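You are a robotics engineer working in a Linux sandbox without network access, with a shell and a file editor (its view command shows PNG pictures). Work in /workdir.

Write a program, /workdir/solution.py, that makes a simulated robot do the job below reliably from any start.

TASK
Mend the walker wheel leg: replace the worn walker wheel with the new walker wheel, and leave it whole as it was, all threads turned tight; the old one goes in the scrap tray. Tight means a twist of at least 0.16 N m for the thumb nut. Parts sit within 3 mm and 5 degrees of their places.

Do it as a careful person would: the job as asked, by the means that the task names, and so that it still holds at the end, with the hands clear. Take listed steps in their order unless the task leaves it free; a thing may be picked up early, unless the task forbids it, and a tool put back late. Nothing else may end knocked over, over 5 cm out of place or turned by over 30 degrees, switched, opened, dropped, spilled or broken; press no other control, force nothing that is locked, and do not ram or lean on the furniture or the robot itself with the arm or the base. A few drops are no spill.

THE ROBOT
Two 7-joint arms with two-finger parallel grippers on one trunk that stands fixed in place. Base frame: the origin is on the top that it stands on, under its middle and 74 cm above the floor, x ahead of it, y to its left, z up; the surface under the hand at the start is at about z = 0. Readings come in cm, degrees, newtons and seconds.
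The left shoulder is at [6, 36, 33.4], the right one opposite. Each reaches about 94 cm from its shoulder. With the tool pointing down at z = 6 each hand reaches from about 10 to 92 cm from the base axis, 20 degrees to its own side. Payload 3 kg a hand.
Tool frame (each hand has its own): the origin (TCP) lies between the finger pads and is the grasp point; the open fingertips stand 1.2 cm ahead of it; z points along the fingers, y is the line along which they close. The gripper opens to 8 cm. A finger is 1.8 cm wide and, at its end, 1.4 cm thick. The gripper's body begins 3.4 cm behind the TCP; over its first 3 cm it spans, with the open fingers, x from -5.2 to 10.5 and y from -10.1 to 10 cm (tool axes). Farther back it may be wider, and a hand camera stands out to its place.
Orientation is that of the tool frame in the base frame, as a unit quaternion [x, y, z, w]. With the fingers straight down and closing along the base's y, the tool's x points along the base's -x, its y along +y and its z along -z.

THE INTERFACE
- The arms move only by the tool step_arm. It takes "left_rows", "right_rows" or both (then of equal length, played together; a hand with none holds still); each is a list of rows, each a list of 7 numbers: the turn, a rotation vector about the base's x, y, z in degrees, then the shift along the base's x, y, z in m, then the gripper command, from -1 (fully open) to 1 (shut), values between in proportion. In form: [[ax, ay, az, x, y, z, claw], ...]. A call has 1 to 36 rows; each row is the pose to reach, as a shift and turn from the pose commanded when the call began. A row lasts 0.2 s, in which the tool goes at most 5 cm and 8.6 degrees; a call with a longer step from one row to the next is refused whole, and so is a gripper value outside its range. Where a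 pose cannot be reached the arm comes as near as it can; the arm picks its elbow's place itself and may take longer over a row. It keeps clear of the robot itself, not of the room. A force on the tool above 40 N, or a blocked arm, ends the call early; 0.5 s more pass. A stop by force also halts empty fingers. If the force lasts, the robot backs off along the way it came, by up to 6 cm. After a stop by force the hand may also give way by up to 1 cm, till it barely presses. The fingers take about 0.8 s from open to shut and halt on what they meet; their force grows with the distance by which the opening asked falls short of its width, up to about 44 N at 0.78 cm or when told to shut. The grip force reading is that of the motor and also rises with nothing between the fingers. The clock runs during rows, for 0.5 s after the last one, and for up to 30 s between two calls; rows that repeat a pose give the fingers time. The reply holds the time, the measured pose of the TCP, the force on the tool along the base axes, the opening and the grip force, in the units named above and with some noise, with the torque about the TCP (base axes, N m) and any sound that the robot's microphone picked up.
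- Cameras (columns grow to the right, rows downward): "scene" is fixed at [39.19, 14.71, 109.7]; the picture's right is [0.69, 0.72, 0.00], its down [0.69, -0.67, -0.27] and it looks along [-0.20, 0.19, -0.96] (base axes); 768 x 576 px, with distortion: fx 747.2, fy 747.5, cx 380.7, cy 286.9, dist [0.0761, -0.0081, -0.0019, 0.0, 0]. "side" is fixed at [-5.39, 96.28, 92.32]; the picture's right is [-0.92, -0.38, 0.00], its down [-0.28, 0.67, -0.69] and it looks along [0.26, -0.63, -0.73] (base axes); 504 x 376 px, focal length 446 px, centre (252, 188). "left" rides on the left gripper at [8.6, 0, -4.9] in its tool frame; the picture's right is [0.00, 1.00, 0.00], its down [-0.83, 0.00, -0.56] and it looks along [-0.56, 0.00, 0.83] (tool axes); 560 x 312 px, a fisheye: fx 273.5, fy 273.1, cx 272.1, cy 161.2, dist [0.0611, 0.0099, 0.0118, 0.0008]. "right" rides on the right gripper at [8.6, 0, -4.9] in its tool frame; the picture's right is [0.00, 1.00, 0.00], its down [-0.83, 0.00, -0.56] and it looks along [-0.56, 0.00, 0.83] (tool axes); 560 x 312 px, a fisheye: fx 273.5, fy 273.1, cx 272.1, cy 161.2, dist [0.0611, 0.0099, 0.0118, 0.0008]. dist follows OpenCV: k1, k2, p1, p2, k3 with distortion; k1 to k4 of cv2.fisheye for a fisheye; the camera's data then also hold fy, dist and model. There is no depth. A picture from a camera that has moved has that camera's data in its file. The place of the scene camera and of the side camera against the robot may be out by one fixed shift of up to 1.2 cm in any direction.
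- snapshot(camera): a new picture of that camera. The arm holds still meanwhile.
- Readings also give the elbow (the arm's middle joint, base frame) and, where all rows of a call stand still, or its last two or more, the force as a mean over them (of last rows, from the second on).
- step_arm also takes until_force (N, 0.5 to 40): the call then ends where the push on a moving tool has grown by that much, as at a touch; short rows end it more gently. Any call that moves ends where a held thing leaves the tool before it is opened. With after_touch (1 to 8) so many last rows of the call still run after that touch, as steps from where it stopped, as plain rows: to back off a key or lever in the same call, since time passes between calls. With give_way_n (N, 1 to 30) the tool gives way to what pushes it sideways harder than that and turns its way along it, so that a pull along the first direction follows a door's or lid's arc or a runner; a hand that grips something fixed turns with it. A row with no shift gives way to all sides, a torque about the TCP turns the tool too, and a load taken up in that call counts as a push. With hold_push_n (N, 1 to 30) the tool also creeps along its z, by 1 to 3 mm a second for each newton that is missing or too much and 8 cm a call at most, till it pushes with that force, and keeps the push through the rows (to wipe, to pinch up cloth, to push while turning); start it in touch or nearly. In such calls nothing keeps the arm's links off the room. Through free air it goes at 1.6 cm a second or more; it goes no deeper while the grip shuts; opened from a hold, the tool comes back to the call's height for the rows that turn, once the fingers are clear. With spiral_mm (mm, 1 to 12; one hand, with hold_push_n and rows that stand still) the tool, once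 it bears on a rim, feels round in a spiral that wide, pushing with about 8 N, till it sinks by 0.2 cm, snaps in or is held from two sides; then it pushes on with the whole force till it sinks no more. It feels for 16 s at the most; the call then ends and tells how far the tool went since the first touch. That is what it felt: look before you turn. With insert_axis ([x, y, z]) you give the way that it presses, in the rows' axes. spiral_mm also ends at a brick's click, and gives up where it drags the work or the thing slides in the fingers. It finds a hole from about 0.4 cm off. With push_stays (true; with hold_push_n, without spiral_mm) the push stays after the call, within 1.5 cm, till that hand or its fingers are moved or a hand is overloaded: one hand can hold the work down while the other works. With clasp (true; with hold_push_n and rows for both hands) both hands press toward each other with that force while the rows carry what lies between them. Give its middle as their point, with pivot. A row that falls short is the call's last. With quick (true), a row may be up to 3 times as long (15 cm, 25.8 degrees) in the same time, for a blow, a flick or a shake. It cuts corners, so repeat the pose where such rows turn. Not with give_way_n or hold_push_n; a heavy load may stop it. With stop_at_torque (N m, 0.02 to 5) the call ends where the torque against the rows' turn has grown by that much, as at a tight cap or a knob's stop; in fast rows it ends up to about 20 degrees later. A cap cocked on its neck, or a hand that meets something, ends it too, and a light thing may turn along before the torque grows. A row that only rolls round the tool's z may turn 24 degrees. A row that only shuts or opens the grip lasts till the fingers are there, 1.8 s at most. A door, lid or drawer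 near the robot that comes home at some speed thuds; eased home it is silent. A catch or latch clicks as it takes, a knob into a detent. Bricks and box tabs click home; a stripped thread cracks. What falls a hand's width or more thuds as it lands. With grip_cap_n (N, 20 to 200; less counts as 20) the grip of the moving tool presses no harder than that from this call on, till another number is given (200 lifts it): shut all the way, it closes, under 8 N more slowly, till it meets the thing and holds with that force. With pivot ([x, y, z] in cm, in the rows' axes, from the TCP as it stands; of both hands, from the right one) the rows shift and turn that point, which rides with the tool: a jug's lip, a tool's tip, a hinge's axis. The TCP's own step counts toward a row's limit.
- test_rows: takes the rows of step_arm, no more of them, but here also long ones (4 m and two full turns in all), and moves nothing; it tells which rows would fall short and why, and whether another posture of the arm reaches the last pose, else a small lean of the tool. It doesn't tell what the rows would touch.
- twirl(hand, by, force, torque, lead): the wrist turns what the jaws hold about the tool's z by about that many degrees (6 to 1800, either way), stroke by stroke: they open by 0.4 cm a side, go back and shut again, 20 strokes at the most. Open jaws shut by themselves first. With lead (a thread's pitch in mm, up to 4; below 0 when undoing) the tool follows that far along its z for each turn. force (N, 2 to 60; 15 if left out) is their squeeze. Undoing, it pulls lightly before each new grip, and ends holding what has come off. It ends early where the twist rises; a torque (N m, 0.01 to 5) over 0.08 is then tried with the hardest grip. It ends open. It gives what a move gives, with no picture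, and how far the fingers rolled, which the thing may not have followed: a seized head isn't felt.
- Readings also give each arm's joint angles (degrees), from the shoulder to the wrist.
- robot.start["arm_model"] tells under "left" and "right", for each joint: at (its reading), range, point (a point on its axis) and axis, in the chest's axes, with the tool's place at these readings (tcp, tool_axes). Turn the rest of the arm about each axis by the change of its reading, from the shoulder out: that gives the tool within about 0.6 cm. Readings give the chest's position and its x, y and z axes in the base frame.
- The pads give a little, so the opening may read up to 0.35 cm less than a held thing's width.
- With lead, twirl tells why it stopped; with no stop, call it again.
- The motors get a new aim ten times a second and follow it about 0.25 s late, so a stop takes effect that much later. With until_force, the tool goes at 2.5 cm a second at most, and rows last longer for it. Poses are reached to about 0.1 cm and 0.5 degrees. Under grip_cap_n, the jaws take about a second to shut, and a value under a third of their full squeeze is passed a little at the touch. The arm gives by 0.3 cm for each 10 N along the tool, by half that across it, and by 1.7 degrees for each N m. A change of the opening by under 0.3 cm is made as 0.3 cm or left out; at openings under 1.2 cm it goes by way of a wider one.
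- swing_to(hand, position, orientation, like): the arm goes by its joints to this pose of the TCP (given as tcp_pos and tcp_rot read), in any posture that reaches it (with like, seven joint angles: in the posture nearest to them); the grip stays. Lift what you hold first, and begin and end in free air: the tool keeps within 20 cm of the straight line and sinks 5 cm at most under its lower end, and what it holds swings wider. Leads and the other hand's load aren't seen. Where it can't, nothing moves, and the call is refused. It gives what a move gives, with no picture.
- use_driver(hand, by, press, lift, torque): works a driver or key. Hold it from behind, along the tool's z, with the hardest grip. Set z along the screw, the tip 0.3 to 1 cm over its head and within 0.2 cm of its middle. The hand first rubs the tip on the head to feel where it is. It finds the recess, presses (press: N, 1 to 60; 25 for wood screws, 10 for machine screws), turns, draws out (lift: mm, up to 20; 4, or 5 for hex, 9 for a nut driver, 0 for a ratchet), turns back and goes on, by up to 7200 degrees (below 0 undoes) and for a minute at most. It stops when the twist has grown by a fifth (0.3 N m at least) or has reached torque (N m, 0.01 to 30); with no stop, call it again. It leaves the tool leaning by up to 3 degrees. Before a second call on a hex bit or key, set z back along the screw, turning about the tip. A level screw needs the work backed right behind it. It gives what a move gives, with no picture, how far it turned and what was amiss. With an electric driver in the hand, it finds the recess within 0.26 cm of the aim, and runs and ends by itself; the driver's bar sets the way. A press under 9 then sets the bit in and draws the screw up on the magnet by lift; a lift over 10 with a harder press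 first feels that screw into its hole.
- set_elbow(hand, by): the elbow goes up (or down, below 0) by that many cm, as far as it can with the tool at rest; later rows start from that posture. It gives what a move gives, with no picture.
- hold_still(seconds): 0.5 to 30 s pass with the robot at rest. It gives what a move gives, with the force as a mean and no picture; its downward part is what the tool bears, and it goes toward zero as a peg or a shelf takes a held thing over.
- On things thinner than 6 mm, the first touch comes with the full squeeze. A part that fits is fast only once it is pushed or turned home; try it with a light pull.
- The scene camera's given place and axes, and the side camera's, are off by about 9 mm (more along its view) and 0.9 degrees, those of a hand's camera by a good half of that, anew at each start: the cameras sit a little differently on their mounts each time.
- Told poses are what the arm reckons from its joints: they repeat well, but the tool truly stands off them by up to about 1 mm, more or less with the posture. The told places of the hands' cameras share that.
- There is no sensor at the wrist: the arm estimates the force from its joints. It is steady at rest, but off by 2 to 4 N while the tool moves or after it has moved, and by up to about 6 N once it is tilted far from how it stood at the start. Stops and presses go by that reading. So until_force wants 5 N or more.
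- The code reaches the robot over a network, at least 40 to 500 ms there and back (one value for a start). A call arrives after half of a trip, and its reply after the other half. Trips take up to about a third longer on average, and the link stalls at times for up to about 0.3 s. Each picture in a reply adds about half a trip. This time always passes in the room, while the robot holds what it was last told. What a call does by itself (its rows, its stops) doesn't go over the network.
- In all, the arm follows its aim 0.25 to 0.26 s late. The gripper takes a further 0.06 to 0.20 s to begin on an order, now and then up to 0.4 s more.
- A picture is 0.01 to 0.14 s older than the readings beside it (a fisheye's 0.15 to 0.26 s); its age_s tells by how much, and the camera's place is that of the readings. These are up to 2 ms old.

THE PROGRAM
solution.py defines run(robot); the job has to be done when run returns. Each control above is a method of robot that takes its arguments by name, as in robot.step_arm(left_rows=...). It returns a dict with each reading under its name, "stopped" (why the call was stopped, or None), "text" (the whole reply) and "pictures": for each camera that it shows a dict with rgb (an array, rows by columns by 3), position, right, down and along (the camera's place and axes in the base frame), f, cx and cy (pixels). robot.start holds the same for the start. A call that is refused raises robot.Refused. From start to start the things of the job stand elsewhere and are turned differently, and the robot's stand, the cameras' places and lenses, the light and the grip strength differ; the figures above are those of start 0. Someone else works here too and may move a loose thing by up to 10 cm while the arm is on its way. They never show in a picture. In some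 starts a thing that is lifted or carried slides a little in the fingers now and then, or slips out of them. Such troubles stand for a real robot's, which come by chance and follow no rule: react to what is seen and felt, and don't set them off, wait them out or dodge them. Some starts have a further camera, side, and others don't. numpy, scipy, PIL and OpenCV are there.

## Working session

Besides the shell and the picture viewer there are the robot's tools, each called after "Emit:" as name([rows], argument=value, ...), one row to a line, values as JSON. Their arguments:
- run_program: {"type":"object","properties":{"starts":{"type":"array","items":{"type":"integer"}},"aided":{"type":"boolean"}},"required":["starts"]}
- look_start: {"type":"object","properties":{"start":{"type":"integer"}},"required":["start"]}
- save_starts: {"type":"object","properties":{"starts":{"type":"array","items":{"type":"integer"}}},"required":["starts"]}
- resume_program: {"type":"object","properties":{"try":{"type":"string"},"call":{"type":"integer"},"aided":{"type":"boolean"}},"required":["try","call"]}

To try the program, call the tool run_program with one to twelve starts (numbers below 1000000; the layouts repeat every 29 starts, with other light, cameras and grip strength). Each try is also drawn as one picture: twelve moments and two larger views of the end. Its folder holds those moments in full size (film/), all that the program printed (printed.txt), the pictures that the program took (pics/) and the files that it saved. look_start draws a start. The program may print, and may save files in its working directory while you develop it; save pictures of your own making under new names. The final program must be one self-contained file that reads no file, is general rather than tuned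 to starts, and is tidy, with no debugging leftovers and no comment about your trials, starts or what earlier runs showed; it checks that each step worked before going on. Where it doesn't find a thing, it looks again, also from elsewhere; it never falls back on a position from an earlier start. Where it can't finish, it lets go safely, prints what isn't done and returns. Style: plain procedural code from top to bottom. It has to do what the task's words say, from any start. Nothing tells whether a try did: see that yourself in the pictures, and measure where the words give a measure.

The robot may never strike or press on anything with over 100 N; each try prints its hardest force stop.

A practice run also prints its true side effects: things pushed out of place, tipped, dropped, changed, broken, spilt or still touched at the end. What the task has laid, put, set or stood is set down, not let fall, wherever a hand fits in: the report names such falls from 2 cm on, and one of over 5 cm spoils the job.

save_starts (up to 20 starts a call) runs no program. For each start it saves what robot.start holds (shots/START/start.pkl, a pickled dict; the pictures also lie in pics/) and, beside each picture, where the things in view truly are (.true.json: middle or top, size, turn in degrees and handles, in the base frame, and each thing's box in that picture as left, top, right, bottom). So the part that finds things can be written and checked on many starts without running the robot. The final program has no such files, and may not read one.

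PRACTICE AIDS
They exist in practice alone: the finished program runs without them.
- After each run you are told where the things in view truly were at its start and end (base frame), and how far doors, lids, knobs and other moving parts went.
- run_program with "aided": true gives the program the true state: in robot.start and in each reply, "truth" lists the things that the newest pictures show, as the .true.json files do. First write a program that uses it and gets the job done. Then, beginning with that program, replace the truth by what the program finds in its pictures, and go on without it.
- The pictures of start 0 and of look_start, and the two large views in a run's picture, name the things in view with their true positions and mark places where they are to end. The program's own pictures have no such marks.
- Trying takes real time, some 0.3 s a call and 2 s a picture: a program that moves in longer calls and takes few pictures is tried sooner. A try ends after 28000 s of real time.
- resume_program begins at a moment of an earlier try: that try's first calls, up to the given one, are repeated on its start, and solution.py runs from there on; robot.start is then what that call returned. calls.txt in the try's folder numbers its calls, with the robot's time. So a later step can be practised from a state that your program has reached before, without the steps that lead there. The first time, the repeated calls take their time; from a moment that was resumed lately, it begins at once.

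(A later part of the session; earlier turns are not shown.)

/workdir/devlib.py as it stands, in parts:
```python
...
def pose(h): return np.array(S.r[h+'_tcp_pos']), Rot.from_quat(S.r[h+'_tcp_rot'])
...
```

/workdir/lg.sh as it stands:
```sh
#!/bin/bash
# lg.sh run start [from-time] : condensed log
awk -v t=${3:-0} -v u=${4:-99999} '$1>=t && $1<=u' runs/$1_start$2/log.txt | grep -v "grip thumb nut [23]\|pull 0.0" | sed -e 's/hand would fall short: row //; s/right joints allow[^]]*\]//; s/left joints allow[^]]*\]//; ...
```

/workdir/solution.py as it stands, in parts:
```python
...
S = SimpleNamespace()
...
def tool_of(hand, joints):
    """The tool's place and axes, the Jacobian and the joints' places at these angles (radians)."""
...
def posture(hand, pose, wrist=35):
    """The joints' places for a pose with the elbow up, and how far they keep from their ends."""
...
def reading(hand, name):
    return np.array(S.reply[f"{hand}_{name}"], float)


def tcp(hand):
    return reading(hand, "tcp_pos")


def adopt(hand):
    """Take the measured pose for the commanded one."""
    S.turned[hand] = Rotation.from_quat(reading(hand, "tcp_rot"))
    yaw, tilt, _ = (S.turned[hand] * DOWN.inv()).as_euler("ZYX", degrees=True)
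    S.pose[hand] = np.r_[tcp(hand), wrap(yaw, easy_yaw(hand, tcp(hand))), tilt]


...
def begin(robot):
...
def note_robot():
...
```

```bash
cd /workdir && sed -n 1,470p p6_job.py
```

```text
# ---------------------------------------------------------------- small moves

def moved(hand, **changes):
    pose = S.pose[hand].copy()
    for name, value in changes.items():
        pose[{"xy": slice(0, 2), "z": 2, "yaw": 3, "tilt": 4}[name]] = value
    return pose


def glide(hand, goal, pace=2.0):
    if play(hand, line(S.pose[hand], goal, pace) + [goal]) not in (None, "out of reach"):
        raise Trouble(f"the {hand} hand was stopped on its way")


def rise(hand, z, pace=2.0):
    glide(hand, moved(hand, z=max(z, S.pose[hand][2])), pace)


def feel(hand, z, force=5, pace=0.15):
    """Go straight to the height z, or as far as a touch allows; tells whether there was one."""
    for _ in range(5):
        before = tcp(hand)[2]
        if not play(hand, line(S.pose[hand], moved(hand, z=z), pace), until_force=force):
            return False
        if abs(tcp(hand)[2] - before) < 0.12:
            break
    return True


def settle(hand, goal, within=0.04):
    """Go to a pose nearby and work off what the readings say is missing."""
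    for _ in range(4):
        S.pose[hand][:3] += 0.8 * (tcp(hand) - S.pose[hand][:3])
        glide(hand, goal, 1.5)
        if np.linalg.norm((tcp(hand) - goal[:3]) * [1, 1, 0.5]) < within:
            break


def let_go(hand, width):
    if S.held:
        S.place[S.held], S.held = tcp(hand) * [1, 1, 0], None
    play(hand, [S.pose[hand]] * 2, width)


def grip(hand, name, radius):
    """Shut the jaws on a round thing; they open again unless it is between them."""
    opening = S.width[hand]
    stopped = play(hand, [S.pose[hand]] * 2, 0)
    width = reading(hand, "gripper_width")
    log("grip", name, width, tcp(hand))
    if stopped or not -0.4 < width - 2 * radius < 0.17:
        let_go(hand, opening)
        return False
    S.held, S.held_width = name, width
    return True


# ---------------------------------------------------------------- finding the things

def views(hand, target, distance, headings=None, tilts=(34, 20)):
    """Poses from which the hand camera sees the target from that far or a little farther, past a held wheel too."""
    tilts, sides = ([S.pose[hand][4]], (-18, 18)) if S.held in WHEELS else (tilts, [0])
    for sight in distance + np.array([0, 6, 12]):
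        options = [[np.r_[target - turn(yaw, tilt).apply(CAMERA + sight * SIGHT + [0, side, 0]), yaw, tilt]]
                   for yaw in (yaws(hand, target, 30) if headings is None else headings) for tilt in tilts for side in sides]
        options = ranked(hand, options, width=8, least=4)
        if options:
            break
    return options


def clear_of(places, names):
    """Whether each of the places lies outside of the named things."""
    others = [other for other in S.blocks if other not in names]
    return gaps(np.c_[places, np.zeros(len(places))], others).min(1) > 0


def search(hand, name, distance, spot, also=()):
    """Look for a thing where it was last, and then all round; spot(pic, middle) gives its place or None."""
    last = np.r_[S.place[name][:2], 0]
    around = np.vstack([circle(last, 15, 5), circle(last, 32, 8)])
    for middle in [last, last, *also, *around[clear_of(around, ("bench", "robot"))]]:
        options = [poses for poses in views(hand, middle, distance) if abs(poses[0] - S.pose[hand]).max() > 8]
        try:
            travel(hand, options, width=None if S.held else 8)
        except Trouble:
            continue
        place = spot(look(hand), middle)
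        log("search", name, middle, place)
        if place is not None:
            S.place[name] = place
            return note(name)
    raise Trouble(f"the {name} was not found")


def note(name):
    """Mark a loose thing's place as taken."""
    place = S.place[name]
    if name == "tray":
        across, wall = (-TRAY_HALF, TRAY_HALF), (TRAY_HALF - 0.5, TRAY_HALF)
        S.blocks[name] = [block(place, across, across, (-9, TRAY_FLOOR))]
        S.blocks[name] += [block(place + [0, 0, side], across, wall, (-9, TRAY_TOP)) for side in (0, 90, 180, 270)]
    elif name in WHEELS:
        S.blocks[name] = [post(place, TYRE, place[2] + RIM_TOP + 0.4), post(place, 1.5, place[2] + HUB_TOP)]
        if is_threaded(name):
            S.blocks[name] += [post(place, part.radius, part.seat + part.face + 0.3) for part in PARTS.values()]
    else:
        S.blocks[name] = [post(place, PARTS[name].radius, place[2] + PARTS[name].face)]


def tray_in(pics, middle, half=16):
    fit, place = spot_tray(pics, middle, half)
    log("tray", fit, place)
    return place if fit > 0.35 else None


def find_tray(hand):
    def spot(pic, middle):
        if S.held:
            hidden = np.ones(pic["rgb"].shape[:2], np.float32)
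            tyre = np.vstack([circle(tcp(hand) - [0, 0, z], TYRE + 0.5) for z in (1, HUB_GRIP)])
            pic["open"] = cv2.fillConvexPoly(hidden, cv2.convexHull(np.int32(project(pic, tyre))), 0)
        return tray_in([pic], middle)

    search(hand, "tray", 30, spot)


def wheel_in(pic, name, middle, half, levels=(0,), least=0.45):
    """The place of the named wheel's underside in the picture, or None."""
    other = S.place.get(WHEELS[name == WORN])
    score, at = spot_rim(pic, middle, half, RIM_TOP + np.array(levels), 0.2, other)
    log("wheel", name, score, at)
    return at - [0, 0, RIM_TOP] if score > least else None


def look_from(hand, pose):
    """A picture from a pose that lies above everything on the table."""
    pose = np.array(pose, float)
    if play(hand, arc(hand, S.pose[hand], pose) + [pose]) not in (None, "out of reach"):
        raise Trouble(f"the {hand} arm was stopped on its way")
    return look(hand)


def survey(hand):
    """Find the jig and the leaflet, learn how the camera sits, then find the tray and the new wheel."""
    pics, levels = [], WHEEL_SEAT + RIM_TOP + np.array([-1.5, 0, 1.5])
    score, axle = 0, None
    rise(hand, 32)
    for pose in SURVEY:
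        pics.append(look_from(hand, pose))
        score, axle = max((score, axle), spot_rim(pics[-1], np.array([35, 5]), 45, levels, 0.25), key=lambda f: f[0])
        if len(pics) > 1 and score > 0.45:
            break
    else:
        raise Trouble("the worn wheel was not found")
    for yaw in (0, 25, -25):
        pics.append(look_from(hand, [axle[0] + 2, axle[1] - 6, 35, yaw, 8]))
        jig_fit, jig = spot_jig(pics[-1], axle)
        leaflet_fit, leaflet = spot_leaflet(pics, jig)
        log("survey", score, axle, jig_fit, jig, leaflet_fit, leaflet)
        if jig_fit > 0.1 and leaflet_fit > 0.4:
            break
    else:
        raise Trouble("the jig and its leaflet were not found")
    note_jig(jig)
    note_leaflet(leaflet)
    S.place[WORN] = np.r_[axle[:2], WHEEL_SEAT]
    note(WORN)
    if not (calibrate(hand) or calibrate(hand)):
        raise Trouble("the axle could not be measured")
    S.axle, S.overview = S.place[WORN][:2], pics
    note_jig(np.r_[S.axle, jig[2]])
    wheels = [wheel_in(pic, NEW, S.axle, 45) for pic in pics]
    for name, place in (("tray", tray_in(pics, S.axle, 36)), (NEW, next((at for at in wheels if at is not None), None))):
        S.place[name] = S.axle if place is None else place
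        if place is None and name == NEW:
            search(hand, NEW, 40, lambda pic, middle: wheel_in(pic, NEW, middle, 35))
        elif place is None:
            find_tray(hand)
        note(name)
    S.wheel_home = S.place[NEW]
    return True


def calibrate(hand):
    """Look at a wheel from five sides, to learn how the camera sits and where exactly the wheel is."""
    def stands(name, yaw, back, height):
        x, y, z = S.place[name] + [0, 0, RIM_TOP]
        poses = [[*[x, y] - b * heading(yaw), z + h, yaw, tilt]
                 for b, h in ((back, height), (0, 11)) for tilt in (0, 17, 34)]
        return [option for pose in poses for option in ranked(hand, [[pose]], width=8, least=4)]

    spans = {name: [yaw for yaw in yaws(hand, S.place[name])[4:-4] if stands(name, yaw, 0, 11)]
             for name in WHEELS if name in S.place}
    name, span = max(spans.items(), key=lambda item: len(item[1]))
    if len(span) < 3:
        return False
    if abs(span[-1] - S.pose[hand][3]) < abs(span[0] - S.pose[hand][3]):
        span.reverse()
    pics = []
    for i, (back, height) in zip(np.linspace(0, len(span) - 1, 5), ((0, 11), (5, 9.5), (0, 8.5), (-3, 12), (0, 11))):
        with suppress(Trouble):
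            travel(hand, stands(name, span[round(i)], back, height), width=8)
            pics.append(look(hand))
    centre = fit_mount(hand, pics, S.place[name] + [0, 0, RIM_TOP])
    if centre is None:
        return False
    S.place[name] = centre - [0, 0, RIM_TOP]
    S.calibrated.add(hand)
    note(name)
    return True


# ---------------------------------------------------------------- the small parts

def tips_down(tilt):
    """How far the fingertips' lowest corners lie below the TCP."""
    return heading(abs(tilt)) @ [TIP, 0.8]


def table_grips(hand, place, name):
    """The ways to take a part that stands at place, each as (pose to look from, pose above, pose of the grip)."""
    for lead in (4, 0):
        options = [[[*place[:2] + lead * heading(yaw), 7.5, yaw, 0], [*place[:2], 3.5, yaw, 0], [*place[:2], TIP, yaw, 0]]
                   for yaw in yaws(hand, place, 15)]
        options = ranked(hand, options, [name], 2 * PARTS[name].radius + 1.6)
        if options:
            break
    return options


def free_spots(hand, radius):
    """Bare places on the table: first the open ones, near the axle, easy for the hand and not beyond the tray."""
    ticks = np.arange(-34, 35, 2)
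    spots = lattice(S.axle[0] + ticks, S.axle[1] + ticks, [0])
    patch = np.vstack([circle([0, 0, 0], (radius + 2.5) * part, 16) for part in (0.25, 0.6, 1)])
    bare = np.max([sample(pic, cv2.blur(colour(pic, "wood"), (3, 3)), project(pic, spots[:, None] + patch))
                   for pic in S.overview], 0).min(1)
    space = gaps(np.c_[spots, np.full(len(spots), radius)]).min(1)
    reach = np.linalg.norm(spots - S.arm[hand]["point"][0] * [1, 1, 0], axis=1)
    costs = np.linalg.norm(spots[:, :2] - S.axle, axis=1) - 2.5 * np.minimum(space, 6) + (reach - 50) ** 2 / 40
    way_there = np.linspace(S.axle, spots[:, :2], 12)
    costs += 40 * (np.linalg.norm(way_there - S.place["tray"][:2], axis=-1).min(0) < TRAY_HALF + 3)
    costs += S.chance.uniform(0, 15 * variety(), len(spots))
    return [spots[i] for i in np.argsort(costs) if bare[i] > 0.5 and space[i] > 1.5 and 30 < reach[i] < 75]


def touch_down(hand, lowest, highest):
    """Lower the hand, at last very slowly, to a touch or to the lowest height; tells whether it came below the highest."""
    if not feel(hand, highest + 0.05, pace=0.3):
        feel(hand, lowest, pace=0.07)
    return tcp(hand)[2] < highest


def park(hand, name, tilts=((0, 0),)):
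    """Set the held part down on a free place of the table.

    tilts lists, the best first, pairs of a tilt to set it down with and a tilt that its next grip needs room for.
    """
    part = PARTS[name]
    width, spots, taken = 2 * part.radius + 1.6, free_spots(hand, part.radius), []
    leeway = [[*1.5 * heading(angle), 0, 0, 0] for angle in (0, 90, 180, 270)]
    trials = [(7, spot) for spot in spots[:60]] + list(product((5.5, 0), spots[::2]))
    for (tilt, next_tilt), (least, spot) in product(tilts, trials):
        if any(np.linalg.norm(spot - other) < 7 for other in taken):
            continue
        stages = [(7.5, tilt), (tips_down(tilt), tilt), (tips_down(next_tilt), next_tilt)]
        options = [[[*spot[:2], z, yaw, lean] for z, lean in stages] for yaw in yaws(hand, spot, 15)]
        with suppress(Trouble):
            travel(hand, [[*poses, *poses[-1] + leeway] for poses in ranked(hand, options, (), width, least)[:4]])
            if touch_down(hand, tips_down(tilt) + 0.1, (2.4 if tilt else TIP + part.tips + 0.5) + 0.5 * len(taken)):
                let_go(hand, width)
                log("parked", name, tcp(hand), S.pose[hand][3:], least, next_tilt)
                note(name)
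                return rise(hand, 7.5)
            log("park: early touch", tcp(hand))
            taken.append(spot)
            rise(hand, 7.5)
    raise Trouble("there is no free place on the table")


def mask(pic, name, dismissed):
    """Hide the round things that might be taken for the named part."""
    pic["open"] = np.ones(pic["rgb"].shape[:2], np.float32)
    known = [(S.place[other] + [0, 0, HUB_TOP], 1.6) for other in WHEELS if other in S.blocks]
    known += [(S.place[other] + [0, 0, waist(part)], part.radius + 0.2)
              for other, part in PARTS.items() if other != name and other in S.blocks]
    known += [(np.r_[S.axle, z], 1.5) for z in (11, 12.5, 14)] + [(place, 1) for place in dismissed]
    for place, radius in known:
        cv2.fillConvexPoly(pic["open"], np.int32(project(pic, circle(place, radius, 16))), 0)


def examine(hand, name, pic, guess):
    """Look from three sides at what the picture shows at guess. Returns the part's middle and axis, if it is that."""
    pics = [pic]
    for side in (-100, 0, 100):
        with suppress(Trouble):
            travel(hand, views(hand, guess, 15, easy_yaw(hand, guess) + side + np.array([-25, 0, 25]), (0, 15)))
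            pics.append(look(hand))
    score, *pose = fit_pose(pics, PARTS[name], guess)
    log("pose", name, score, *pose, len(pics))
    expected = np.linalg.norm(guess[:2] - S.place[name][:2]) < 3
    return pose if score > (0.42 if expected else 0.5) and len(pics) > 1 else None


def find_part(hand, name):
    """Look for a part. Returns its middle and its axis."""
    part, dismissed, poses = PARTS[name], [], []
    S.blocks.pop(name, None)
    S.ready.discard(name)

    def spot(pic, middle):
        for _ in range(2):
            mask(pic, name, dismissed)
            score, guess = spot_part(pic, part, middle, 7 if middle[2] else 15, lying=name != "washer")
            log("part", name, score, guess)
            if score < 0.35:
                break
            pose = examine(hand, name, pic, guess) if clear_of([guess], ("bench", "leaflet"))[0] else None
            if pose:
                poses.append(pose)
                return pose[0] - [0, 0, waist(part)]
            dismissed.append(guess)
        return None

    search(hand, name, 22, spot, [np.r_[S.axle, WHEEL_SEAT + RIM_TOP]])
    middle, axis = poses[0]
    return middle, axis if part.sided or axis[2] > 0 else -axis


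def turnings(axis, yaw, tilt):
    """For a grip at this yaw and tilt, the best first: a lean that the part can be left at, and a tilt that does it."""
    lean = np.degrees(np.arctan2(axis[:2] @ heading(yaw), axis[2]))
    found = []
    for goal, miss in product((-180, -90, 0, 90, 180), (0, -6, 6, -12, 12, -20, 20, -28, 28)):
        if TABLE_TILTS[0] <= tilt + goal + miss - lean <= TABLE_TILTS[-1] and (abs(miss) < 15 or not goal):
            found.append((abs(goal) + abs(miss), goal, tilt + goal + miss - lean))
    return [entry[1:] for entry in sorted(found)] or [(180, tilt)]


def fetch(hand, name, middle, axis):
    """Take a part however it lies, and set it down in the open, turned as far toward upright as the hand can."""
    part = PARTS[name]
    width, toward = 2 * part.radius + 1.2, np.degrees(np.arctan2(axis[1], axis[0]))
    floor = max(middle[2] - abs(axis[2]) * (part.face - part.foot) / 2 - np.hypot(*axis[:2]) * part.radius, 0)
    headings = [*yaws(hand, middle, 15), *wrap(toward + np.array([0, 180]), easy_yaw(hand, middle))]
    choices = []
    for yaw, tilt, aside, short in product(headings, TABLE_TILTS, (0, -0.4, 0.4), (0, 0.7, 1.4)):
        askew = abs(axis[:2] @ heading(yaw + 90))
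        if askew < 0.3:
            z = max(middle[2] + 0.4, floor + tips_down(tilt) + min(part.tips, 0.15)) + short
            poses = np.array([[*middle[:2] + aside * heading(yaw), z + up, yaw, tilt] for up in (5, 0)])
            if hand_gaps(poses[1:], [name], width).min() > LEAST_GAP:
                worth = merit(hand, poses, [name], width)
                cost = abs(turnings(axis, yaw, tilt)[0][0]) / 20 + 6 * short + 4 * abs(aside) + 8 * askew + abs(tilt) / 40
                choices += [(cost - worth / 2 + S.chance.uniform(0, 1), poses, short)] if worth else []
    choices.sort(key=lambda choice: choice[0])
    taken = travel(hand, [poses for _, poses, _ in choices], width=width)
    del S.blocks[name]
    low = taken[1] - [0, 0, next(short for _, poses, short in choices if poses is taken), 0, 0]
    settle(hand, low + [0, 0, 2.5, 0, 0], 0.08)
    if not feel(hand, low[2] + 0.5, pace=0.2):
        feel(hand, low[2], pace=0.07)
    log("fetch", name, low, taken[1][2] - low[2], tcp(hand))
    held = grip(hand, name, part.radius)
    rise(hand, taken[0][2], 1)
    if held:
        tilts = []
        for goal, group in groupby(turnings(axis, *low[3:]), key=lambda way: way[0]):
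            nexts = (TABLE_TILTS[-(goal > 0)], TABLE_TILTS[-2 if goal > 0 else 1], 0) if goal else [0]
            tilts += [pair[::-1] for pair in product(nexts, [tilt for _, tilt in group][::2])]
        park(hand, name, tilts)


def secure(hand, name):
    """Find a part that has fallen, and see that it lies on the table, out of the wheels' way."""
    middle, axis = find_part(hand, name)
    if S.place[name][2] > 0.25 and abs(axis[2]) > 0.5 or middle[2] > 1.75 or np.linalg.norm(middle[:2] - S.axle) < 10:
        fetch(hand, name, middle, axis)
    return name in S.blocks


def make_ready(hand, name):
    """Find a part; tells whether it stands ready on the table, and brings it a step nearer to that if not."""
    middle, axis = find_part(hand, name)
    if axis[2] > 0.97 and S.place[name][2] < 0.25 and table_grips(hand, middle, name):
        return True
    fetch(hand, name, middle, axis)
    return False


def pick_part(hand, name):
    """Take a part that stands on the table. Returns how it sits in the fingers, or None."""
    part = PARTS[name]
    S.ready.discard(name)
    try:
        _, above, low = travel(hand, table_grips(hand, S.place[name], name), width=2 * part.radius + 1.6)
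    except Trouble:
        return fetch(hand, name, *find_part(hand, name))
    del S.blocks[name]
    pic = look(hand)
    score, at = spot_part(pic, part, S.place[name] * [1, 1, 0], 2)
    log("part", name, score, at)
    if score < 0.5:
        return None
    v, agree = fit_part(pic, part, at * [1, 1, 0], [1, 1, 0, 0, 0])
    shift, S.place[name] = np.linalg.norm(v[:2] - low[:2]), v[:3]
    log("fit", name, v, agree, shift, low)
    if shift > 1:
        return None
    glide(hand, np.r_[v[:2], above[2:]])
    height, grasp = TIP + part.tips, None
    settle(hand, np.r_[v[:2], height + 0.6, low[3:]])
    if touch_down(hand, height, height + 0.4):
        glide(hand, moved(hand, xy=v[:2], z=height if part.tips > 0 else tcp(hand)[2] - 0.03))
        seen, agree = fit_part(look(hand), part, v[:3], [0.015, 0.015, 0.2, 0, 0], (5, 3, 2))
        grasp = SimpleNamespace(ahead=(v[:2] - tcp(hand)[:2]) @ heading(low[3]), below=tcp(hand)[2],
                                seen_below=tcp(hand)[2] - (seen[2] if agree > 0.3 else v[2]))
        log("ref", name, tcp(hand)[2], seen[:3] - v[:3], agree, np.array(list(vars(grasp).values())))
        grip(hand, name, part.radius)
    rise(hand, low[2] + 6)
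    return grasp if S.held else None


def held_offset(hand, part, grasp):
    """How far, ahead and to the left, the held part looks to be off the place in the fingers that it was taken at."""
    yaw = S.pose[hand][3]
    expected = tcp(hand) + [*grasp.ahead * heading(yaw), -grasp.seen_below]
    v, agree = fit_part(look(hand), part, expected, [0.2, 0.2, 0, 0, 0], (8, 5, 3, 2))
    log("held", placed([v[:3] - expected], [0, 0, -S.pose[hand][3]])[0] * 10, agree)
    return placed([v[:3] - expected], [0, 0, -yaw])[0, :2] if agree > 0.2 else np.full(2, np.inf)


def over_axle(hand, z, offset=0):
    return np.r_[S.axle - offset, z, easy_yaw(hand, S.axle), 0]


def by_axle(name):
    return name not in S.place or np.linalg.norm(S.place[name][:2] - S.axle) < 2


def grip_on_axle(hand, name):
    """Take hold of a part that sits on the axle, from up to three sides; tells whether it is there."""
    part = PARTS[name]
    for side in np.outer((0, 60, -60), [0, 0, 0, 1, 0]):
        travel(hand, [[over_axle(hand, 19) + side]], 2 * part.radius + 1.6)
        settle(hand, over_axle(hand, 16.6) + side, 0.06)
        feel(hand, (S.nut if name == "thumb nut" else part.seat) + part.tips + TIP, 8, 0.5)
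        if grip(hand, name, part.radius):
            return True
        rise(hand, 19)
    return False


def roll(hand, yaw):
    count = int(abs(yaw - S.pose[hand][3]) / 23) + 1
    return play(hand, [moved(hand, yaw=y) for y in np.linspace(S.pose[hand][3], yaw, count + 1)[1:]])


def stroke(hand, way):
    """Take the nut anew and turn it by one stroke: way is 1 to undo it, -1 to do it up."""
    part, middle = PARTS["thumb nut"], easy_yaw(hand, S.axle)
    if S.held:
        let_go(hand, 2 * part.radius + 1)
    roll(hand, middle - way * STROKE / 2)
    settle(hand, moved(hand, xy=S.axle, z=S.nut + part.tips + TIP), 0.08)
    if not grip(hand, "thumb nut", part.radius):
        raise Trouble("the thumb nut is not between the fingers")
    glide(hand, moved(hand, z=S.pose[hand][2] + way * PITCH))
```

```bash
cd /workdir && sed -n 470,900p p6_job.py
```

```text
    glide(hand, moved(hand, z=S.pose[hand][2] + way * PITCH))
    roll(hand, middle + way * STROKE / 2)
    S.nut = min(S.nut + way * PITCH * STROKE / 360, THREAD_TOP)


def nut_lifts(hand):
    before = tcp(hand)[2]
    play(hand, line(S.pose[hand], moved(hand, z=before + 0.5), 0.1), until_force=11)
    log("pull", tcp(hand)[2] - before)
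    return tcp(hand)[2] > before + 0.35


def unscrew(hand):
    for _ in range(14):
        stroke(hand, 1)
        if S.nut > THREAD_TOP - PITCH and nut_lifts(hand):
            S.nut = THREAD_TOP
            return
    raise Trouble("the thumb nut does not come off")


def start_thread(hand):
    for _ in range(4):
        stroke(hand, -1)
        stroke(hand, -1)
        if not nut_lifts(hand):
            return
        S.nut = THREAD_TOP
        feel(hand, THREAD_TOP + PARTS["thumb nut"].tips + TIP - 0.2, 6)
    raise Trouble("the thumb nut does not take its thread")


def screw_tight(hand):
    """Run the nut down its thread, and twist it until it has twice withstood the whole torque."""
    part = PARTS["thumb nut"]
    if S.nut > THREAD_TOP - PITCH:
        start_thread(hand)
    while S.nut > part.seat + 1.3 * PITCH:
        stroke(hand, -1)
    let_go(hand, 2 * part.radius + 1)
    roll(hand, easy_yaw(hand, S.axle))
    tight = 0
    for _ in range(8):
        settle(hand, moved(hand, xy=S.axle, z=part.seat + part.tips + TIP + 0.1), 0.08)
        S.reply = S.robot.twirl(hand=hand, by=540, force=20, torque=TORQUE, lead=10 * PITCH)
        adopt(hand)
        S.width[hand] = float(reading(hand, "gripper_width"))
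        log("twirl", S.reply["text"].split("\n")[-3:], S.reply["stopped"], S.reply.get("fingers rolled"))
        tight = tight + 1 if "rose to the torque" in (S.reply["stopped"] or "") else 0
        if tight == 2:
            S.nut = part.seat
            return
    raise Trouble("the thumb nut does not come tight")


def take_off(hand, name):
    """Take a small part off the axle and lay it on the table."""
    if by_axle(name) and grip_on_axle(hand, name):
        if name == "thumb nut":
            unscrew(hand)
        rise(hand, AXLE_TOP + TIP + 1.2, 0.5)
        park(hand, name)
        S.ready.add(name)
        return True
    if name not in S.place:
        raise Trouble(f"the {name} is not between the fingers")
    try:
        return secure(hand, name)
    except Trouble:
        stand_down(hand)     # it may come to light under the worn wheel
        return True


def gather(hand):
    return all(name in S.ready or secure(hand, name) for name in PARTS)


def thread_on(hand, name, grasp):
    """Lower the held part over the axle; tells whether it went down to its seat."""
    part = PARTS[name]
    top = AXLE_TOP + grasp.below
    travel(hand, [[over_axle(hand, top + 3)]])
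    glide(hand, moved(hand, z=top + 1.2))
    offset, yaw = held_offset(hand, part, grasp), S.pose[hand][3]
    if np.linalg.norm(offset) > 0.3:
        S.doubts += 1
        if S.doubts % 3:
            return False
        offset = np.zeros(2)
    settle(hand, over_axle(hand, top + 0.15, grasp.ahead * heading(yaw) + 0.6 * offset[1] * heading(yaw + 90)))
    start, swing = S.pose[hand], 0.08 + 0.1 * variety()
    play(hand, [start + [*swing * np.sin(np.pi * t) * heading(900 * t), -0.4 * t, 0, 0] for t in np.linspace(0, 1, 21)[1:]])
    log("helix", (tcp(hand) - start[:3]) * 10, reading(hand, "contact_force"))
    seat = THREAD_TOP if name == "thumb nut" else part.seat
    feel(hand, seat + grasp.below - 0.3, 6, 0.25)
    height = tcp(hand)[2] - grasp.below
    log("down", name, height)
    if height < (AXLE_TOP - 0.25 if name == "axle cap" else seat + 0.3):
        return True
    rise(hand, top + 1.2, 0.5)
    return False


def press_home(hand):
    """Push the held cap down on the axle, and see that it sits there."""
    part = PARTS["axle cap"]
    play(hand, line(S.pose[hand], moved(hand, z=part.seat + part.tips + TIP - 1.2), 0.1), until_force=30)
    glide(hand, moved(hand, z=tcp(hand)[2]))
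    let_go(hand, 2 * part.radius + 1.2)
    rise(hand, 18)
    v, agree = fit_part(look(hand), part, np.r_[S.axle, part.seat], [0.05, 0.05, 0.3, 0, 0], (6, 4, 3, 2))
    log("cap", v, agree)
    return agree > 0.4 and v[2] < part.seat + 0.25


def put_on(hand, name):
    """Take a small part from the table and put it back on the axle."""
    if not (by_axle(name) and grip_on_axle(hand, name)):
        grasp = pick_part(hand, name) if name in S.ready or make_ready(hand, name) else None
        if grasp is None:
            return False
        if not thread_on(hand, name, grasp):
            park(hand, name)
            return False
    S.doubts = 0
    if name == "axle cap":
        return press_home(hand)
    if name == "thumb nut":
        screw_tight(hand)
    let_go(hand, 2 * PARTS[name].radius + 1.2)
    rise(hand, 18)
    return True


# ---------------------------------------------------------------- the wheels

def sidestep(place):
    """The shift with which a wheel is lifted from place, so that its tyre cannot catch on the foot of an arm."""
    away = min((place[:2] - S.arm[hand]["point"][0][:2] for hand in HANDS), key=np.linalg.norm)
    return unit(away) * np.clip(2 * (17.5 - np.linalg.norm(away)), 0, 3)


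def wheel_stands(hand, place, lift, skip, aheads=(0,)):
    """The ways to hold a wheel whose underside is at place, each as (high pose, pose above, pose of the grip).

    Close to the robot's own body, the high pose has to lie some way ahead.
    """
    found = []
    for tilt in [S.pose[hand][4]] if S.held else WHEEL_TILTS:
        grips = [np.array([*place[:2], place[2] + HUB_GRIP, yaw, tilt]) for yaw in yaws(hand, place)]
        options = [pose + [[ahead, 0, lift, 0, 0], [*sidestep(place), 3, 0, 0], [0] * 5]
                   for pose in grips for ahead in aheads]
        found += ranked(hand, options, skip)[:20]
    return found


def is_threaded(name):
    return by_axle(name) and S.place[name][2] > WHEEL_SEAT - 1


def wheel_grips(hand, name):
    """The ways to take the wheel where it is, and the things that they may touch."""
    skip, aheads = ([name, "axle"], [0]) if is_threaded(name) else ([name], [0, 8])
    return wheel_stands(hand, S.place[name], 9, skip, aheads), skip


def hands_for(name):
    """The hands that have room to take this wheel, the better one first."""
    worth = {}
    for hand in HANDS:
        options, skip = wheel_grips(hand, name)
        if options:
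            apart, margin = room(hand, options[0], skip)
            worth[hand] = min(*apart, 2.5) + min(margin, 15) / 10 + 0.4 * (hand in S.calibrated) + 0.1 * (hand == S.hand)
    return sorted(worth, key=worth.get, reverse=True)


def pick_wheel(name):
    """Take a wheel by its hub and lift it clear; tells whether that worked."""
    for hand in hands_for(name):
        use(hand)
        if hand in S.calibrated or calibrate(hand) or calibrate(hand):
            with suppress(Trouble):
                high, above, low = travel(hand, wheel_grips(hand, name)[0], 5)
                break
    else:
        raise Trouble(f"the {name} lies out of reach")
    if is_threaded(name):
        above = high
    glide(hand, above)
    pic = look(hand)
    at = wheel_in(pic, name, S.place[name], 3, [S.place[name][2]], 0.25)
    v = None if at is None else fit_wheel(pic, at + [0, 0, RIM_TOP], [1, 1, 1, 5, 5])
    log("fit", name, v, hand, high, low)
    del S.blocks[name]
    if v is not None:
        S.place[name] = v[:3] - [0, 0, RIM_TOP]
        note(name)
        aim = np.r_[v[:2], low[2:]]
        if np.linalg.norm(S.place[name] + [0, 0, HUB_GRIP] - low[:3]) < 0.7 and not objection(hand, [aim]):
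            settle(hand, moved(hand, xy=v[:2], z=min(above[2] - 0.5, low[2] + 6)), 0.06)
            feel(hand, low[2], 8, 0.4)
            if tcp(hand)[2] < low[2] + 0.4 and grip(hand, name, 1.5):
                del S.blocks[name]
            glide(hand, moved(hand, xy=v[:2] + sidestep(low), z=above[2]), 1)
    glide(hand, high)
    return S.held == name


def find_wheel(hand, name):
    """Look for a wheel, unless its place is known."""
    if name not in S.blocks:
        search(hand, name, 32, lambda pic, middle: wheel_in(pic, name, middle, 22, [0, 1.8, WHEEL_SEAT]))


def held_wheel(hand):
    """The held wheel's underside from the TCP, and its lean."""
    pic = look(hand)
    guess = tcp(hand) + [0, 0, RIM_TOP - HUB_GRIP]
    score, at = spot_rim(pic, guess, 1.5, guess[2] + np.arange(-1.5, 1, 0.4), 0.1)
    v = fit_wheel(pic, at if score > 0.3 else guess, [1, 1, 1, 10, 10])
    log("held wheel", score, None if v is None else v - [*guess, 0, 0])
    return (None, None) if v is None else (posed(np.array([0, 0, -RIM_TOP]), v) - tcp(hand), v[3:])


def lay_wheel(hand, place, skip, rim=0.0):
    """Lower the held wheel to place and let go of it there, unless it meets something on the way."""
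    high, _, low = travel(hand, wheel_stands(hand, place, 8.5, skip))
    offset, _ = held_wheel(hand)
    offset = np.array([0, 0, -HUB_GRIP]) if offset is None else offset
    glide(hand, moved(hand, xy=place[:2] - offset[:2], z=place[2] + max(rim, 1.5) + 1 - offset[2]))
    feel(hand, place[2] - offset[2] - 0.6, 6, 0.25)
    down = tcp(hand)[2] + offset[2] < place[2] + 1.6
    log("laid", tcp(hand) + offset, place)
    if down:
        name = S.held
        let_go(hand, 5)
        S.place[name] = np.array(place, float)
        note(name)
    rise(hand, high[2])
    return down


def in_tray(hand):
    """Whether the worn wheel lies between the tray's walls."""
    pic = look(hand)
    at = wheel_in(pic, WORN, S.place[WORN], 8, [TRAY_FLOOR])
    _, tray = spot_tray([pic], S.place["tray"], 8)
    log("in tray", at, tray)
    return at is not None and abs(placed([at - tray], [0, 0, -tray[2]])[0, :2]).max() < TRAY_HALF - TYRE


def lay_aside(hand):
    """Set the held wheel down on a free place of the table, well away from the axle if there is one."""
    spots = [S.wheel_home, *free_spots(hand, TYRE)[:60:4]]
    for spot in sorted(spots, key=lambda spot: np.linalg.norm(spot[:2] - S.axle) < 19):
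        with suppress(Trouble):
            if lay_wheel(hand, spot * [1, 1, 0], []):
                return
    raise Trouble("there is no free place on the table")


def scrap_worn_wheel(hand):
    find_tray(hand)
    if not S.held:
        find_wheel(hand, WORN)
        if not pick_wheel(WORN):
            return np.linalg.norm(S.place[WORN][:2] - S.place["tray"][:2]) < TYRE and in_tray(S.hand)
    return lay_wheel(S.hand, np.r_[S.place["tray"][:2], TRAY_FLOOR], ["tray"], TRAY_TOP) and in_tray(S.hand)


def slide_on(hand):
    """Lower the held wheel over the axle; tells whether it went down to its seat."""
    seat = np.r_[S.axle, WHEEL_SEAT]
    high, _, low = travel(hand, wheel_stands(hand, seat, 9.3, ["axle"]))
    for _ in range(3):
        offset, lean = held_wheel(hand)
        if offset is None:
            return False
        nod = lean @ heading(S.pose[hand][3] + 90)
        if abs(nod) < 1.2:
            break
        if not WHEEL_TILTS[0] - 5 < S.pose[hand][4] - nod < WHEEL_TILTS[1] + 5:
            return False
        glide(hand, moved(hand, tilt=S.pose[hand][4] - nod))
    top = AXLE_TOP - offset[2]
    settle(hand, moved(hand, xy=S.axle - offset[:2], z=top + 0.3), 0.05)
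    start = tcp(hand)
    if feel(hand, top - 1.5):
        log("caught", tcp(hand) - start)
        play(hand, [S.pose[hand]] * 3, hold_push_n=6, spiral_mm=4, insert_axis=[0, 0, -1])
        adopt(hand)
        log("spiral", tcp(hand) - start, S.reply["text"][-200:])
    if tcp(hand)[2] < top - 0.6 and not feel(hand, WHEEL_SEAT - offset[2] + 0.6, 9, 0.4):
        feel(hand, WHEEL_SEAT - offset[2] - 0.5, 9)
    log("seat", tcp(hand) + offset)
    if tcp(hand)[2] + offset[2] < WHEEL_SEAT + 1:
        let_go(hand, 5)
    rise(hand, high[2], 1)
    return not S.held


def is_mounted(hand):
    seat = np.r_[S.axle, WHEEL_SEAT]
    v = fit_wheel(look(hand), seat + [0, 0, RIM_TOP], [1, 1, 1, 5, 5])
    log("mounted", v)
    if v is None or np.linalg.norm(v[:3] - seat - [0, 0, RIM_TOP]) > 0.5:
        return False
    S.place[NEW] = seat
    note(NEW)
    return True


def mount_new_wheel(hand):
    find_wheel(hand, NEW)
    if is_threaded(NEW) and is_mounted(hand):
        return True
    if not pick_wheel(NEW):
        return False
    if slide_on(S.hand):
        return is_mounted(S.hand)
    lay_aside(S.hand)
    return False


def unmount_new_wheel(hand):
    find_wheel(hand, NEW)
    if is_threaded(NEW) and pick_wheel(NEW):
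        lay_aside(S.hand)
    return NEW in S.blocks and not is_threaded(NEW)


# ---------------------------------------------------------------- the job

def stand_down(hand, z=19):
    """Set down whatever is held, and lift the hand clear."""
    with suppress(Trouble, Slipped):
        beside, over = np.linalg.norm(tcp(hand)[:2] - S.axle) > 2, tcp(hand)[2] - AXLE_TOP
        if S.held in WHEELS and (beside or over > HUB_GRIP):
            lay_aside(hand)
        elif S.held in PARTS and (beside or over > TIP + 0.3):
            park(hand, S.held, [(round(S.pose[hand][4]), 0)])
    with suppress(Trouble, Slipped):
        if S.held:
            feel(hand, TIP, pace=0.3)
    if not S.width[hand]:
        let_go(hand, reading(hand, "gripper_width") + 1.6)
    with suppress(Trouble):
        rise(hand, z)


def back_off():
    """Draw both hands straight back from whatever stands at the wall."""
    for hand in HANDS:
        with suppress(S.robot.Refused):
            play(hand, line(S.pose[hand], np.r_[min(S.pose[hand][0], 46), S.pose[hand][1:]]))


def carry_out(step, *arguments):
    """Try a step, each time from a safe state, until it tells that it has worked."""
    troubles = 0
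    for failures in range(20):
        S.failures = failures
        try:
            use(S.hand if S.held else "right")
            if step(S.hand, *arguments):
                return
        except Slipped:
            stand_down(S.hand)
        except (Trouble, S.robot.Refused) as trouble:
            log("TROUBLE", trouble)
            troubles += 1
            if troubles == 3:
                raise
            stand_down(S.hand)
    raise Trouble("many tries have failed")


def work_through(steps):
    """Carry out the steps and strike them off the list. Returns the trouble that one of them ends in, or None."""
    try:
        while steps:
            carry_out(*steps[0][1:])
            steps.pop(0)
    except (Trouble, S.robot.Refused) as trouble:
        stand_down(S.hand)
        return trouble
    return None


def may_lie_under_wheel(name):
    return name not in S.blocks or np.linalg.norm(S.place[name][:2] - S.axle) < 11


def run(robot):
    begin(robot)
    note_robot()
    back_off()
    removal = [(f"take the {name} off", take_off, name) for name in PARTS]
    assembly = [("gather the small parts", gather), ("put the new wheel on", mount_new_wheel),
                *[(f"put the {name} on", put_on, name) for name in reversed(PARTS)]]
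    steps = [("find the things", survey), *removal, ("put the worn wheel in the tray", scrap_worn_wheel), *assembly]
    trouble = work_through(steps)
    if trouble and steps[0][1] is put_on and may_lie_under_wheel(steps[0][2]):
        log("UNDO", trouble)
        steps = [*removal, ("take the new wheel off again", unmount_new_wheel), *assembly]
        trouble = work_through(steps)
    if trouble:
        print(f"Stopped: {trouble}. Not done:", ", ".join(step[0] for step in steps))
    else:
        stand_down(S.hand, 28)
        print("Done.")
```

```bash
cd /workdir && grep "other arm" runs/04[0-9]*/log.txt runs/05*/log.txt | cut -c1-260 | awk -F: '{k=$1; c[k]++; if (c[k]<=2) print}' ; echo; grep -c "blocked" runs/*/log.txt | grep -v ":0"; echo; tail -40 runs/057_start261/calls.txt | cut -c1-250
```

```text
runs/040_start168/log.txt: 289 STOP out of reach ['right hand out of reach, approached as far as the arm can: row 4 (row 4: the arm would meet the other arm; short by 2.6 cm and 0.0 degrees)', "right joints allow a turn about the tool's z of: [90.0, -250.0]"] 
runs/044_start182/log.txt:1135 TEST 31 (row 20: the arm would meet the other arm; short by 1.0 cm a AP [-18.76   9.78  13.83 133.11  20.  ]
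runs/044_start182/log.txt:1135 TEST 36 (row 26: the arm would meet the other arm; short by 2.0 cm a AP [-18.27  10.05  13.83 103.11  20.  ]
runs/044_start226/log.txt: 274 STOP out of reach ['right hand out of reach, approached as far as the arm can: row 5 (row 5: the arm would meet the other arm; short by 2.3 cm and 0.0 degrees)', "right joints allow a turn about the tool's z of: [50.0, 0.0]"] [14
runs/049_start200/log.txt: 218 STOP out of reach ['right hand out of reach, approached as far as the arm can: row 4 (row 4: the arm would meet the other arm; short by 0.7 cm and 0.0 degrees)', "right joints allow a turn about the tool's z of: [120.0, 0.0]"] [1
runs/049_start203/log.txt:  25 TEST 9 (row 6: the arm would meet the other arm; short by 0.2 cm an NCP [ 27.58  38.69  20.65 166.67   0.  ]
runs/050_start213/log.txt: 198 STOP out of reach ['right hand out of reach, approached as far as the arm can: row 4 (row 4: the arm would meet the other arm; short by 1.9 cm and 0.0 degrees)', "right joints allow a turn about the tool's z of: [80.0, 0.0]"] [15
runs/050_start214/log.txt: 216 STOP out of reach ['right hand out of reach, approached as far as the arm can: row 4 (row 4: the arm would meet the other arm; short by 0.6 cm and 0.0 degrees)', "right joints allow a turn about the tool's z of: [120.0, 0.0]"] [1
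runs/050_start216/log.txt: 238 STOP out of reach ['right hand out of reach, approached as far as the arm can: row 6 (row 6: the arm would meet the other arm; short by 3.3 cm and 0.0 degrees)', "right joints allow a turn about the tool's z of: [20.0, 0.0]"] [16
runs/051_start229/log.txt: 239 STOP out of reach ['right hand out of reach, approached as far as the arm can: row 4 (row 4: the arm would meet the other arm; short by 2.3 cm and 0.0 degrees)', "right joints allow a turn about the tool's z of: [130.0, 0.0]"] [1
runs/054_start213/log.txt: 201 STOP out of reach ['right hand out of reach, approached as far as the arm can: row 4 (row 4: the arm would meet the other arm; short by 1.7 cm and 0.0 degrees)', "right joints allow a turn about the tool's z of: [80.0, 0.0]"] [15
runs/054_start216/log.txt: 218 STOP out of reach ['right hand out of reach, approached as far as the arm can: row 6 (row 6: the arm would meet the other arm; short by 3.6 cm and 0.0 degrees)', "right joints allow a turn about the tool's z of: [20.0, 0.0]"] [16
runs/054_start224/log.txt:1664 TEST 28 (row 25: the arm would meet the other arm; short by 0.4 cm a AP [ 24.06  20.18  13.39 -10.85   0.  ]
runs/054_start224/log.txt:1664 TEST 32 (row 31: the arm would meet the other arm; short by 1.0 cm a AP [ 24.06  20.18  13.39 -10.85   0.  ]
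runs/054_start229/log.txt: 237 STOP out of reach ['right hand out of reach, approached as far as the arm can: row 4 (row 4: the arm would meet the other arm; short by 2.1 cm and 0.0 degrees)', "right joints allow a turn about the tool's z of: [110.0, 0.0]"] [1
runs/055_start245/log.txt: 223 STOP out of reach ['right hand out of reach, approached as far as the arm can: row 5 (row 5: the arm would meet the other arm; short by 1.1 cm and 0.0 degrees)', "right joints allow a turn about the tool's z of: [30.0, 0.0]"] [16
runs/056_start254/log.txt: 844 TEST 18 (row 17: the arm would meet the other arm; short by 4.4 cm a AP [ 27.78  26.2   12.66 -12.     0.  ]
runs/056_start254/log.txt: 844 TEST 19 (row 18: the arm would meet the other arm; short by 4.3 cm a AP [ 27.78  26.2   12.66 -12.     0.  ]
runs/057_start258/log.txt: 229 STOP out of reach ['right hand out of reach, approached as far as the arm can: row 5 (row 5: the arm would meet the other arm; short by 3.3 cm and 0.0 degrees)', "right joints allow a turn about the tool's z of: [80.0, 0.0]"] [16
runs/057_start261/log.txt:  30 TEST 9 (row 7: the arm would meet the other arm; short by 0.4 cm an NCP [ 27.07  39.91  20.65 167.32   0.  ]
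runs/057_start261/log.txt:1034 twirl ['stopped: the arm was blocked (arm near the other arm); the commanded pose is now the measured one', 'fingers rolled: 242.0', 'strokes: 3'] the arm was blocked (arm near the other arm); the commanded pose is now the measur

runs/022_start23/log.txt:1
runs/035_start135/log.txt:1
runs/057_start261/log.txt:7

543 1109.5 s step_arm
544 1109.8 s test_rows
545 1112.8 s step_arm
546 1114.2 s step_arm
547 1116.7 s step_arm
548 1118.3 s step_arm
549 1119.7 s step_arm
550 1120.8 s step_arm
551 1122.0 s step_arm
552 1143.4 s twirl
553 1144.6 s step_arm
554 1157.9 s twirl
555 1159.1 s step_arm
556 1160.7 s step_arm
557 1161.2 s test_rows
558 1165.0 s step_arm
559 1165.3 s snapshot
560 1167.2 s step_arm
561 1168.7 s step_arm
562 1169.7 s step_arm
563 1171.9 s step_arm
564 1173.2 s step_arm
565 1173.5 s snapshot
566 1175.3 s step_arm
567 1177.0 s step_arm
568 1177.3 s test_rows
569 1180.5 s step_arm
570 1181.8 s step_arm
571 1182.1 s snapshot
572 1183.5 s step_arm
573 1184.8 s step_arm
574 1189.6 s step_arm
575 1191.5 s step_arm
576 1192.8 s step_arm
577 1195.6 s step_arm
578 1196.8 s step_arm
579 1198.7 s step_arm
580 1200.1 s step_arm
581 1200.4 s snapshot
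582 1203.0 s step_arm
```

View /workdir/runs/057_start261/film/10_1034s.png

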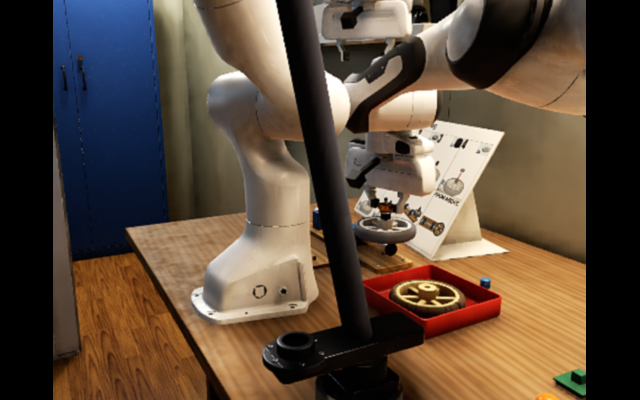

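```bash
cd /workdir && grep -n "twirl" runs/057_start261/calls.txt; sed -n 505,545p runs/057_start261/calls.txt; W=330 ./lg.sh 057 258 200 260; W=300 ./lg.sh 057 261 0 60; grep blocked runs/022_start23/log.txt runs/035_start135/log.txt | cut -c1-400; cat probe_tq.py; cat pdev.py; cat build.sh
```

```text
528:528 1034.4 s twirl
530:530 1042.1 s twirl
532:532 1049.8 s twirl
534:534 1057.6 s twirl
536:536 1064.9 s twirl
538:538 1072.9 s twirl
540:540 1080.7 s twirl
542:542 1107.8 s twirl
552:552 1143.4 s twirl
554:554 1157.9 s twirl
505 967.0 s step_arm
506 970.2 s step_arm
507 972.1 s step_arm
508 975.3 s step_arm
509 976.6 s step_arm
510 978.0 s step_arm
511 979.2 s step_arm
512 982.5 s step_arm
513 984.3 s step_arm
514 987.5 s step_arm
515 988.8 s step_arm
516 990.2 s step_arm
517 991.4 s step_arm
518 994.7 s step_arm
519 996.5 s step_arm
520 999.8 s step_arm
521 1001.0 s step_arm
522 1002.6 s step_arm
523 1003.9 s step_arm
524 1007.1 s step_arm
525 1008.9 s step_arm
526 1011.0 s step_arm
527 1012.2 s step_arm
528 1034.4 s twirl
529 1035.6 s step_arm
530 1042.1 s twirl
531 1043.3 s step_arm
532 1049.8 s twirl
533 1051.0 s step_arm
534 1057.6 s twirl
535 1058.8 s step_arm
536 1064.9 s twirl
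537 1066.1 s step_arm
538 1072.9 s twirl
539 1074.1 s step_arm
540 1080.7 s twirl
541 1081.9 s step_arm
542 1107.8 s twirl
543 1109.5 s step_arm
544 1109.8 s test_rows
545 1112.8 s step_arm
 210 grip washer 2.66 [36.05 4.06 12.34]
 226 parked washer [16.16 14.02 1.34] [18.57 0. ] 7 0
 229 STOP out of reach ['right hand out of reach, approached as far as the arm can: row 5 (row 5: the other arm; 3.3 cm and 0.0 d)', ""] [16.15 14.02 21.34] 4.34
 233 swing [ 40.4 -31.7 4. 142.4 2.3 69.3 -1.7] None
 243 grip spacer 1.88 [36.04 4.07 11.27]
 14 survey 0.76 [30. 39.25 8.65] 0.51 [30. 39.25 89.36] 0.57 [52.83 55.56 80.61]
 30 TEST 9 (row 7: the other arm; 0.4 cm an NCP [ 27.07 39.91 20.65 167.32 0. ]
 37 mount right [-0.2 0.21 0.4 0.17 -0.3 -0.12 30.96 38.91] 0.25 [0.86 0.88 0.86 0.85 0.87]
 37 wheel new wheel 0.24 [28.56 45.91 2.25]
 37 wheel new wheel 0.92 [ 3.76 15.91 2.25]
 37 wheel new wheel 0.27 [32.76 54.31 2.25]
 37 tray 0.95 [25.44 18.59 2.75]
 49 grip axle cap 1.68 [31. 38.92 14.59]
 51 STOP None ["", 'heard: pop'] [30.96 38.9 16.61] 1.68
runs/022_start23/log.txt: 222 STOP stopped in row 13 (right hand): the arm was blocked (hand on something outside); the commanded pose is now the measured one ["right joints allow a turn about the tool's z of: [190.0, -210.0]", 'the right wrist leant on something, up to 25 N', 'stops so far: 1'] [ 59.97 -38.15  13.89] 8.01
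runs/035_start135/log.txt: 444 STOP stopped in row 4 (right hand): the arm was blocked (arm near the robot's body); the commanded pose is now the measured one ["right joints allow a turn about the tool's z of: [170.0, -150.0]", 'stops so far: 1'] [18.21 -8.6   7.38] 4.28
def run(robot):
    begin(robot); note_robot(); hand="right"
    S.width[hand]=float(reading(hand,"gripper_width"))
    def nut():
        shot(hand); t=true_of("thumb nut"); return t and t["yaw"]
    print(robot.start["text"][-400:] if "text" in robot.start else list(robot.start))
    print("nut",nut(),S.pose[hand].round(2),reading(hand,"joint angles"))
    S.axle=tcp(hand)[:2]
    for rep in range(2):
        roll(hand, easy_yaw(hand,S.axle)+30)
        play(hand,[S.pose[hand]]*3); t0=reading(hand,"wrist_torque")[2]
        play(hand,[S.pose[hand]]*5,0)
        print("grip",reading(hand,"gripper_width"),reading(hand,"grip_force"),t0,reading(hand,"wrist_torque"))
        out=[]
        for k in range(20):
            play(hand,[moved(hand,yaw=S.pose[hand][3]-(1 if k<6 else 4))]*3)
            out.append((round(float(reading(hand,"wrist_torque")[2]-t0),2),round(float(reading(hand,"gripper_width")),2)))
        print(out,"nut",nut())
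        play(hand,[S.pose[hand]]*3,4)
        print(reading(hand,"wrist_torque"),"nut",nut())
    S.reply=robot.twirl(hand=hand,by=540,force=20,torque=0.2,lead=1.25); print(S.reply["text"][-300:],nut())


def log(*a):
    np.set_printoptions(precision=2, suppress=True, linewidth=200)
    with open("log.txt", "a") as f:
        print("%4.0f" % S.reply["clock"], *[round(float(x), 2) if isinstance(x, (float, np.floating)) else x for x in a], file=f)


def keep(name, pics, guess):
    import pickle
    S.kept = getattr(S, "kept", []) + [(name, getattr(S, "true", None), pics, S.mount["right"], guess)]
    pickle.dump(S.kept, open("drops.pkl", "wb"))
#!/bin/bash
cd /workdir; cat p1_core.py p0_const.py pdev.py p2_eyes.py p3_shapes.py $(ls p4_*.py 2>/dev/null) p5_plan.py p6_job.py > solution.py; python3 -m py_compile solution.py && (python3 -m pyflakes solution.py 2>/dev/null; wc -l solution.py)
```

```bash
cd /workdir && cat > probe_elbow.py <<'EOF'


def run(robot):
    begin(robot); note_robot(); hand="right"
    S.width[hand]=float(reading(hand,"gripper_width"))
    def show(tag):
        print(tag, "R", reading("right","joint angles"), reading("right","elbow"), tcp("right"), "L", reading("left","joint angles"), reading("left","elbow"), tcp("left"))
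    show("start")
    S.axle=tcp(hand)[:2]
    print("model", np.round(posture(hand, S.pose[hand])[0],1))
    print("real", np.round(tool_of(hand, np.radians(reading(hand,"joint angles")))[3],1))
    print("left", np.round(tool_of("left", np.radians(reading("left","joint angles")))[3],1))
    for k in range(3):
        S.reply=robot.twirl(hand=hand,by=540,force=20,torque=0.28,lead=1.25); adopt(hand)
        print(S.reply["text"][-700:]); show("twirl")
        print("real", np.round(tool_of(hand, np.radians(reading(hand,"joint angles")))[3],1))
EOF
./build.sh && cat probe_elbow.py >> solution.py
```

```text
1684 solution.py
```

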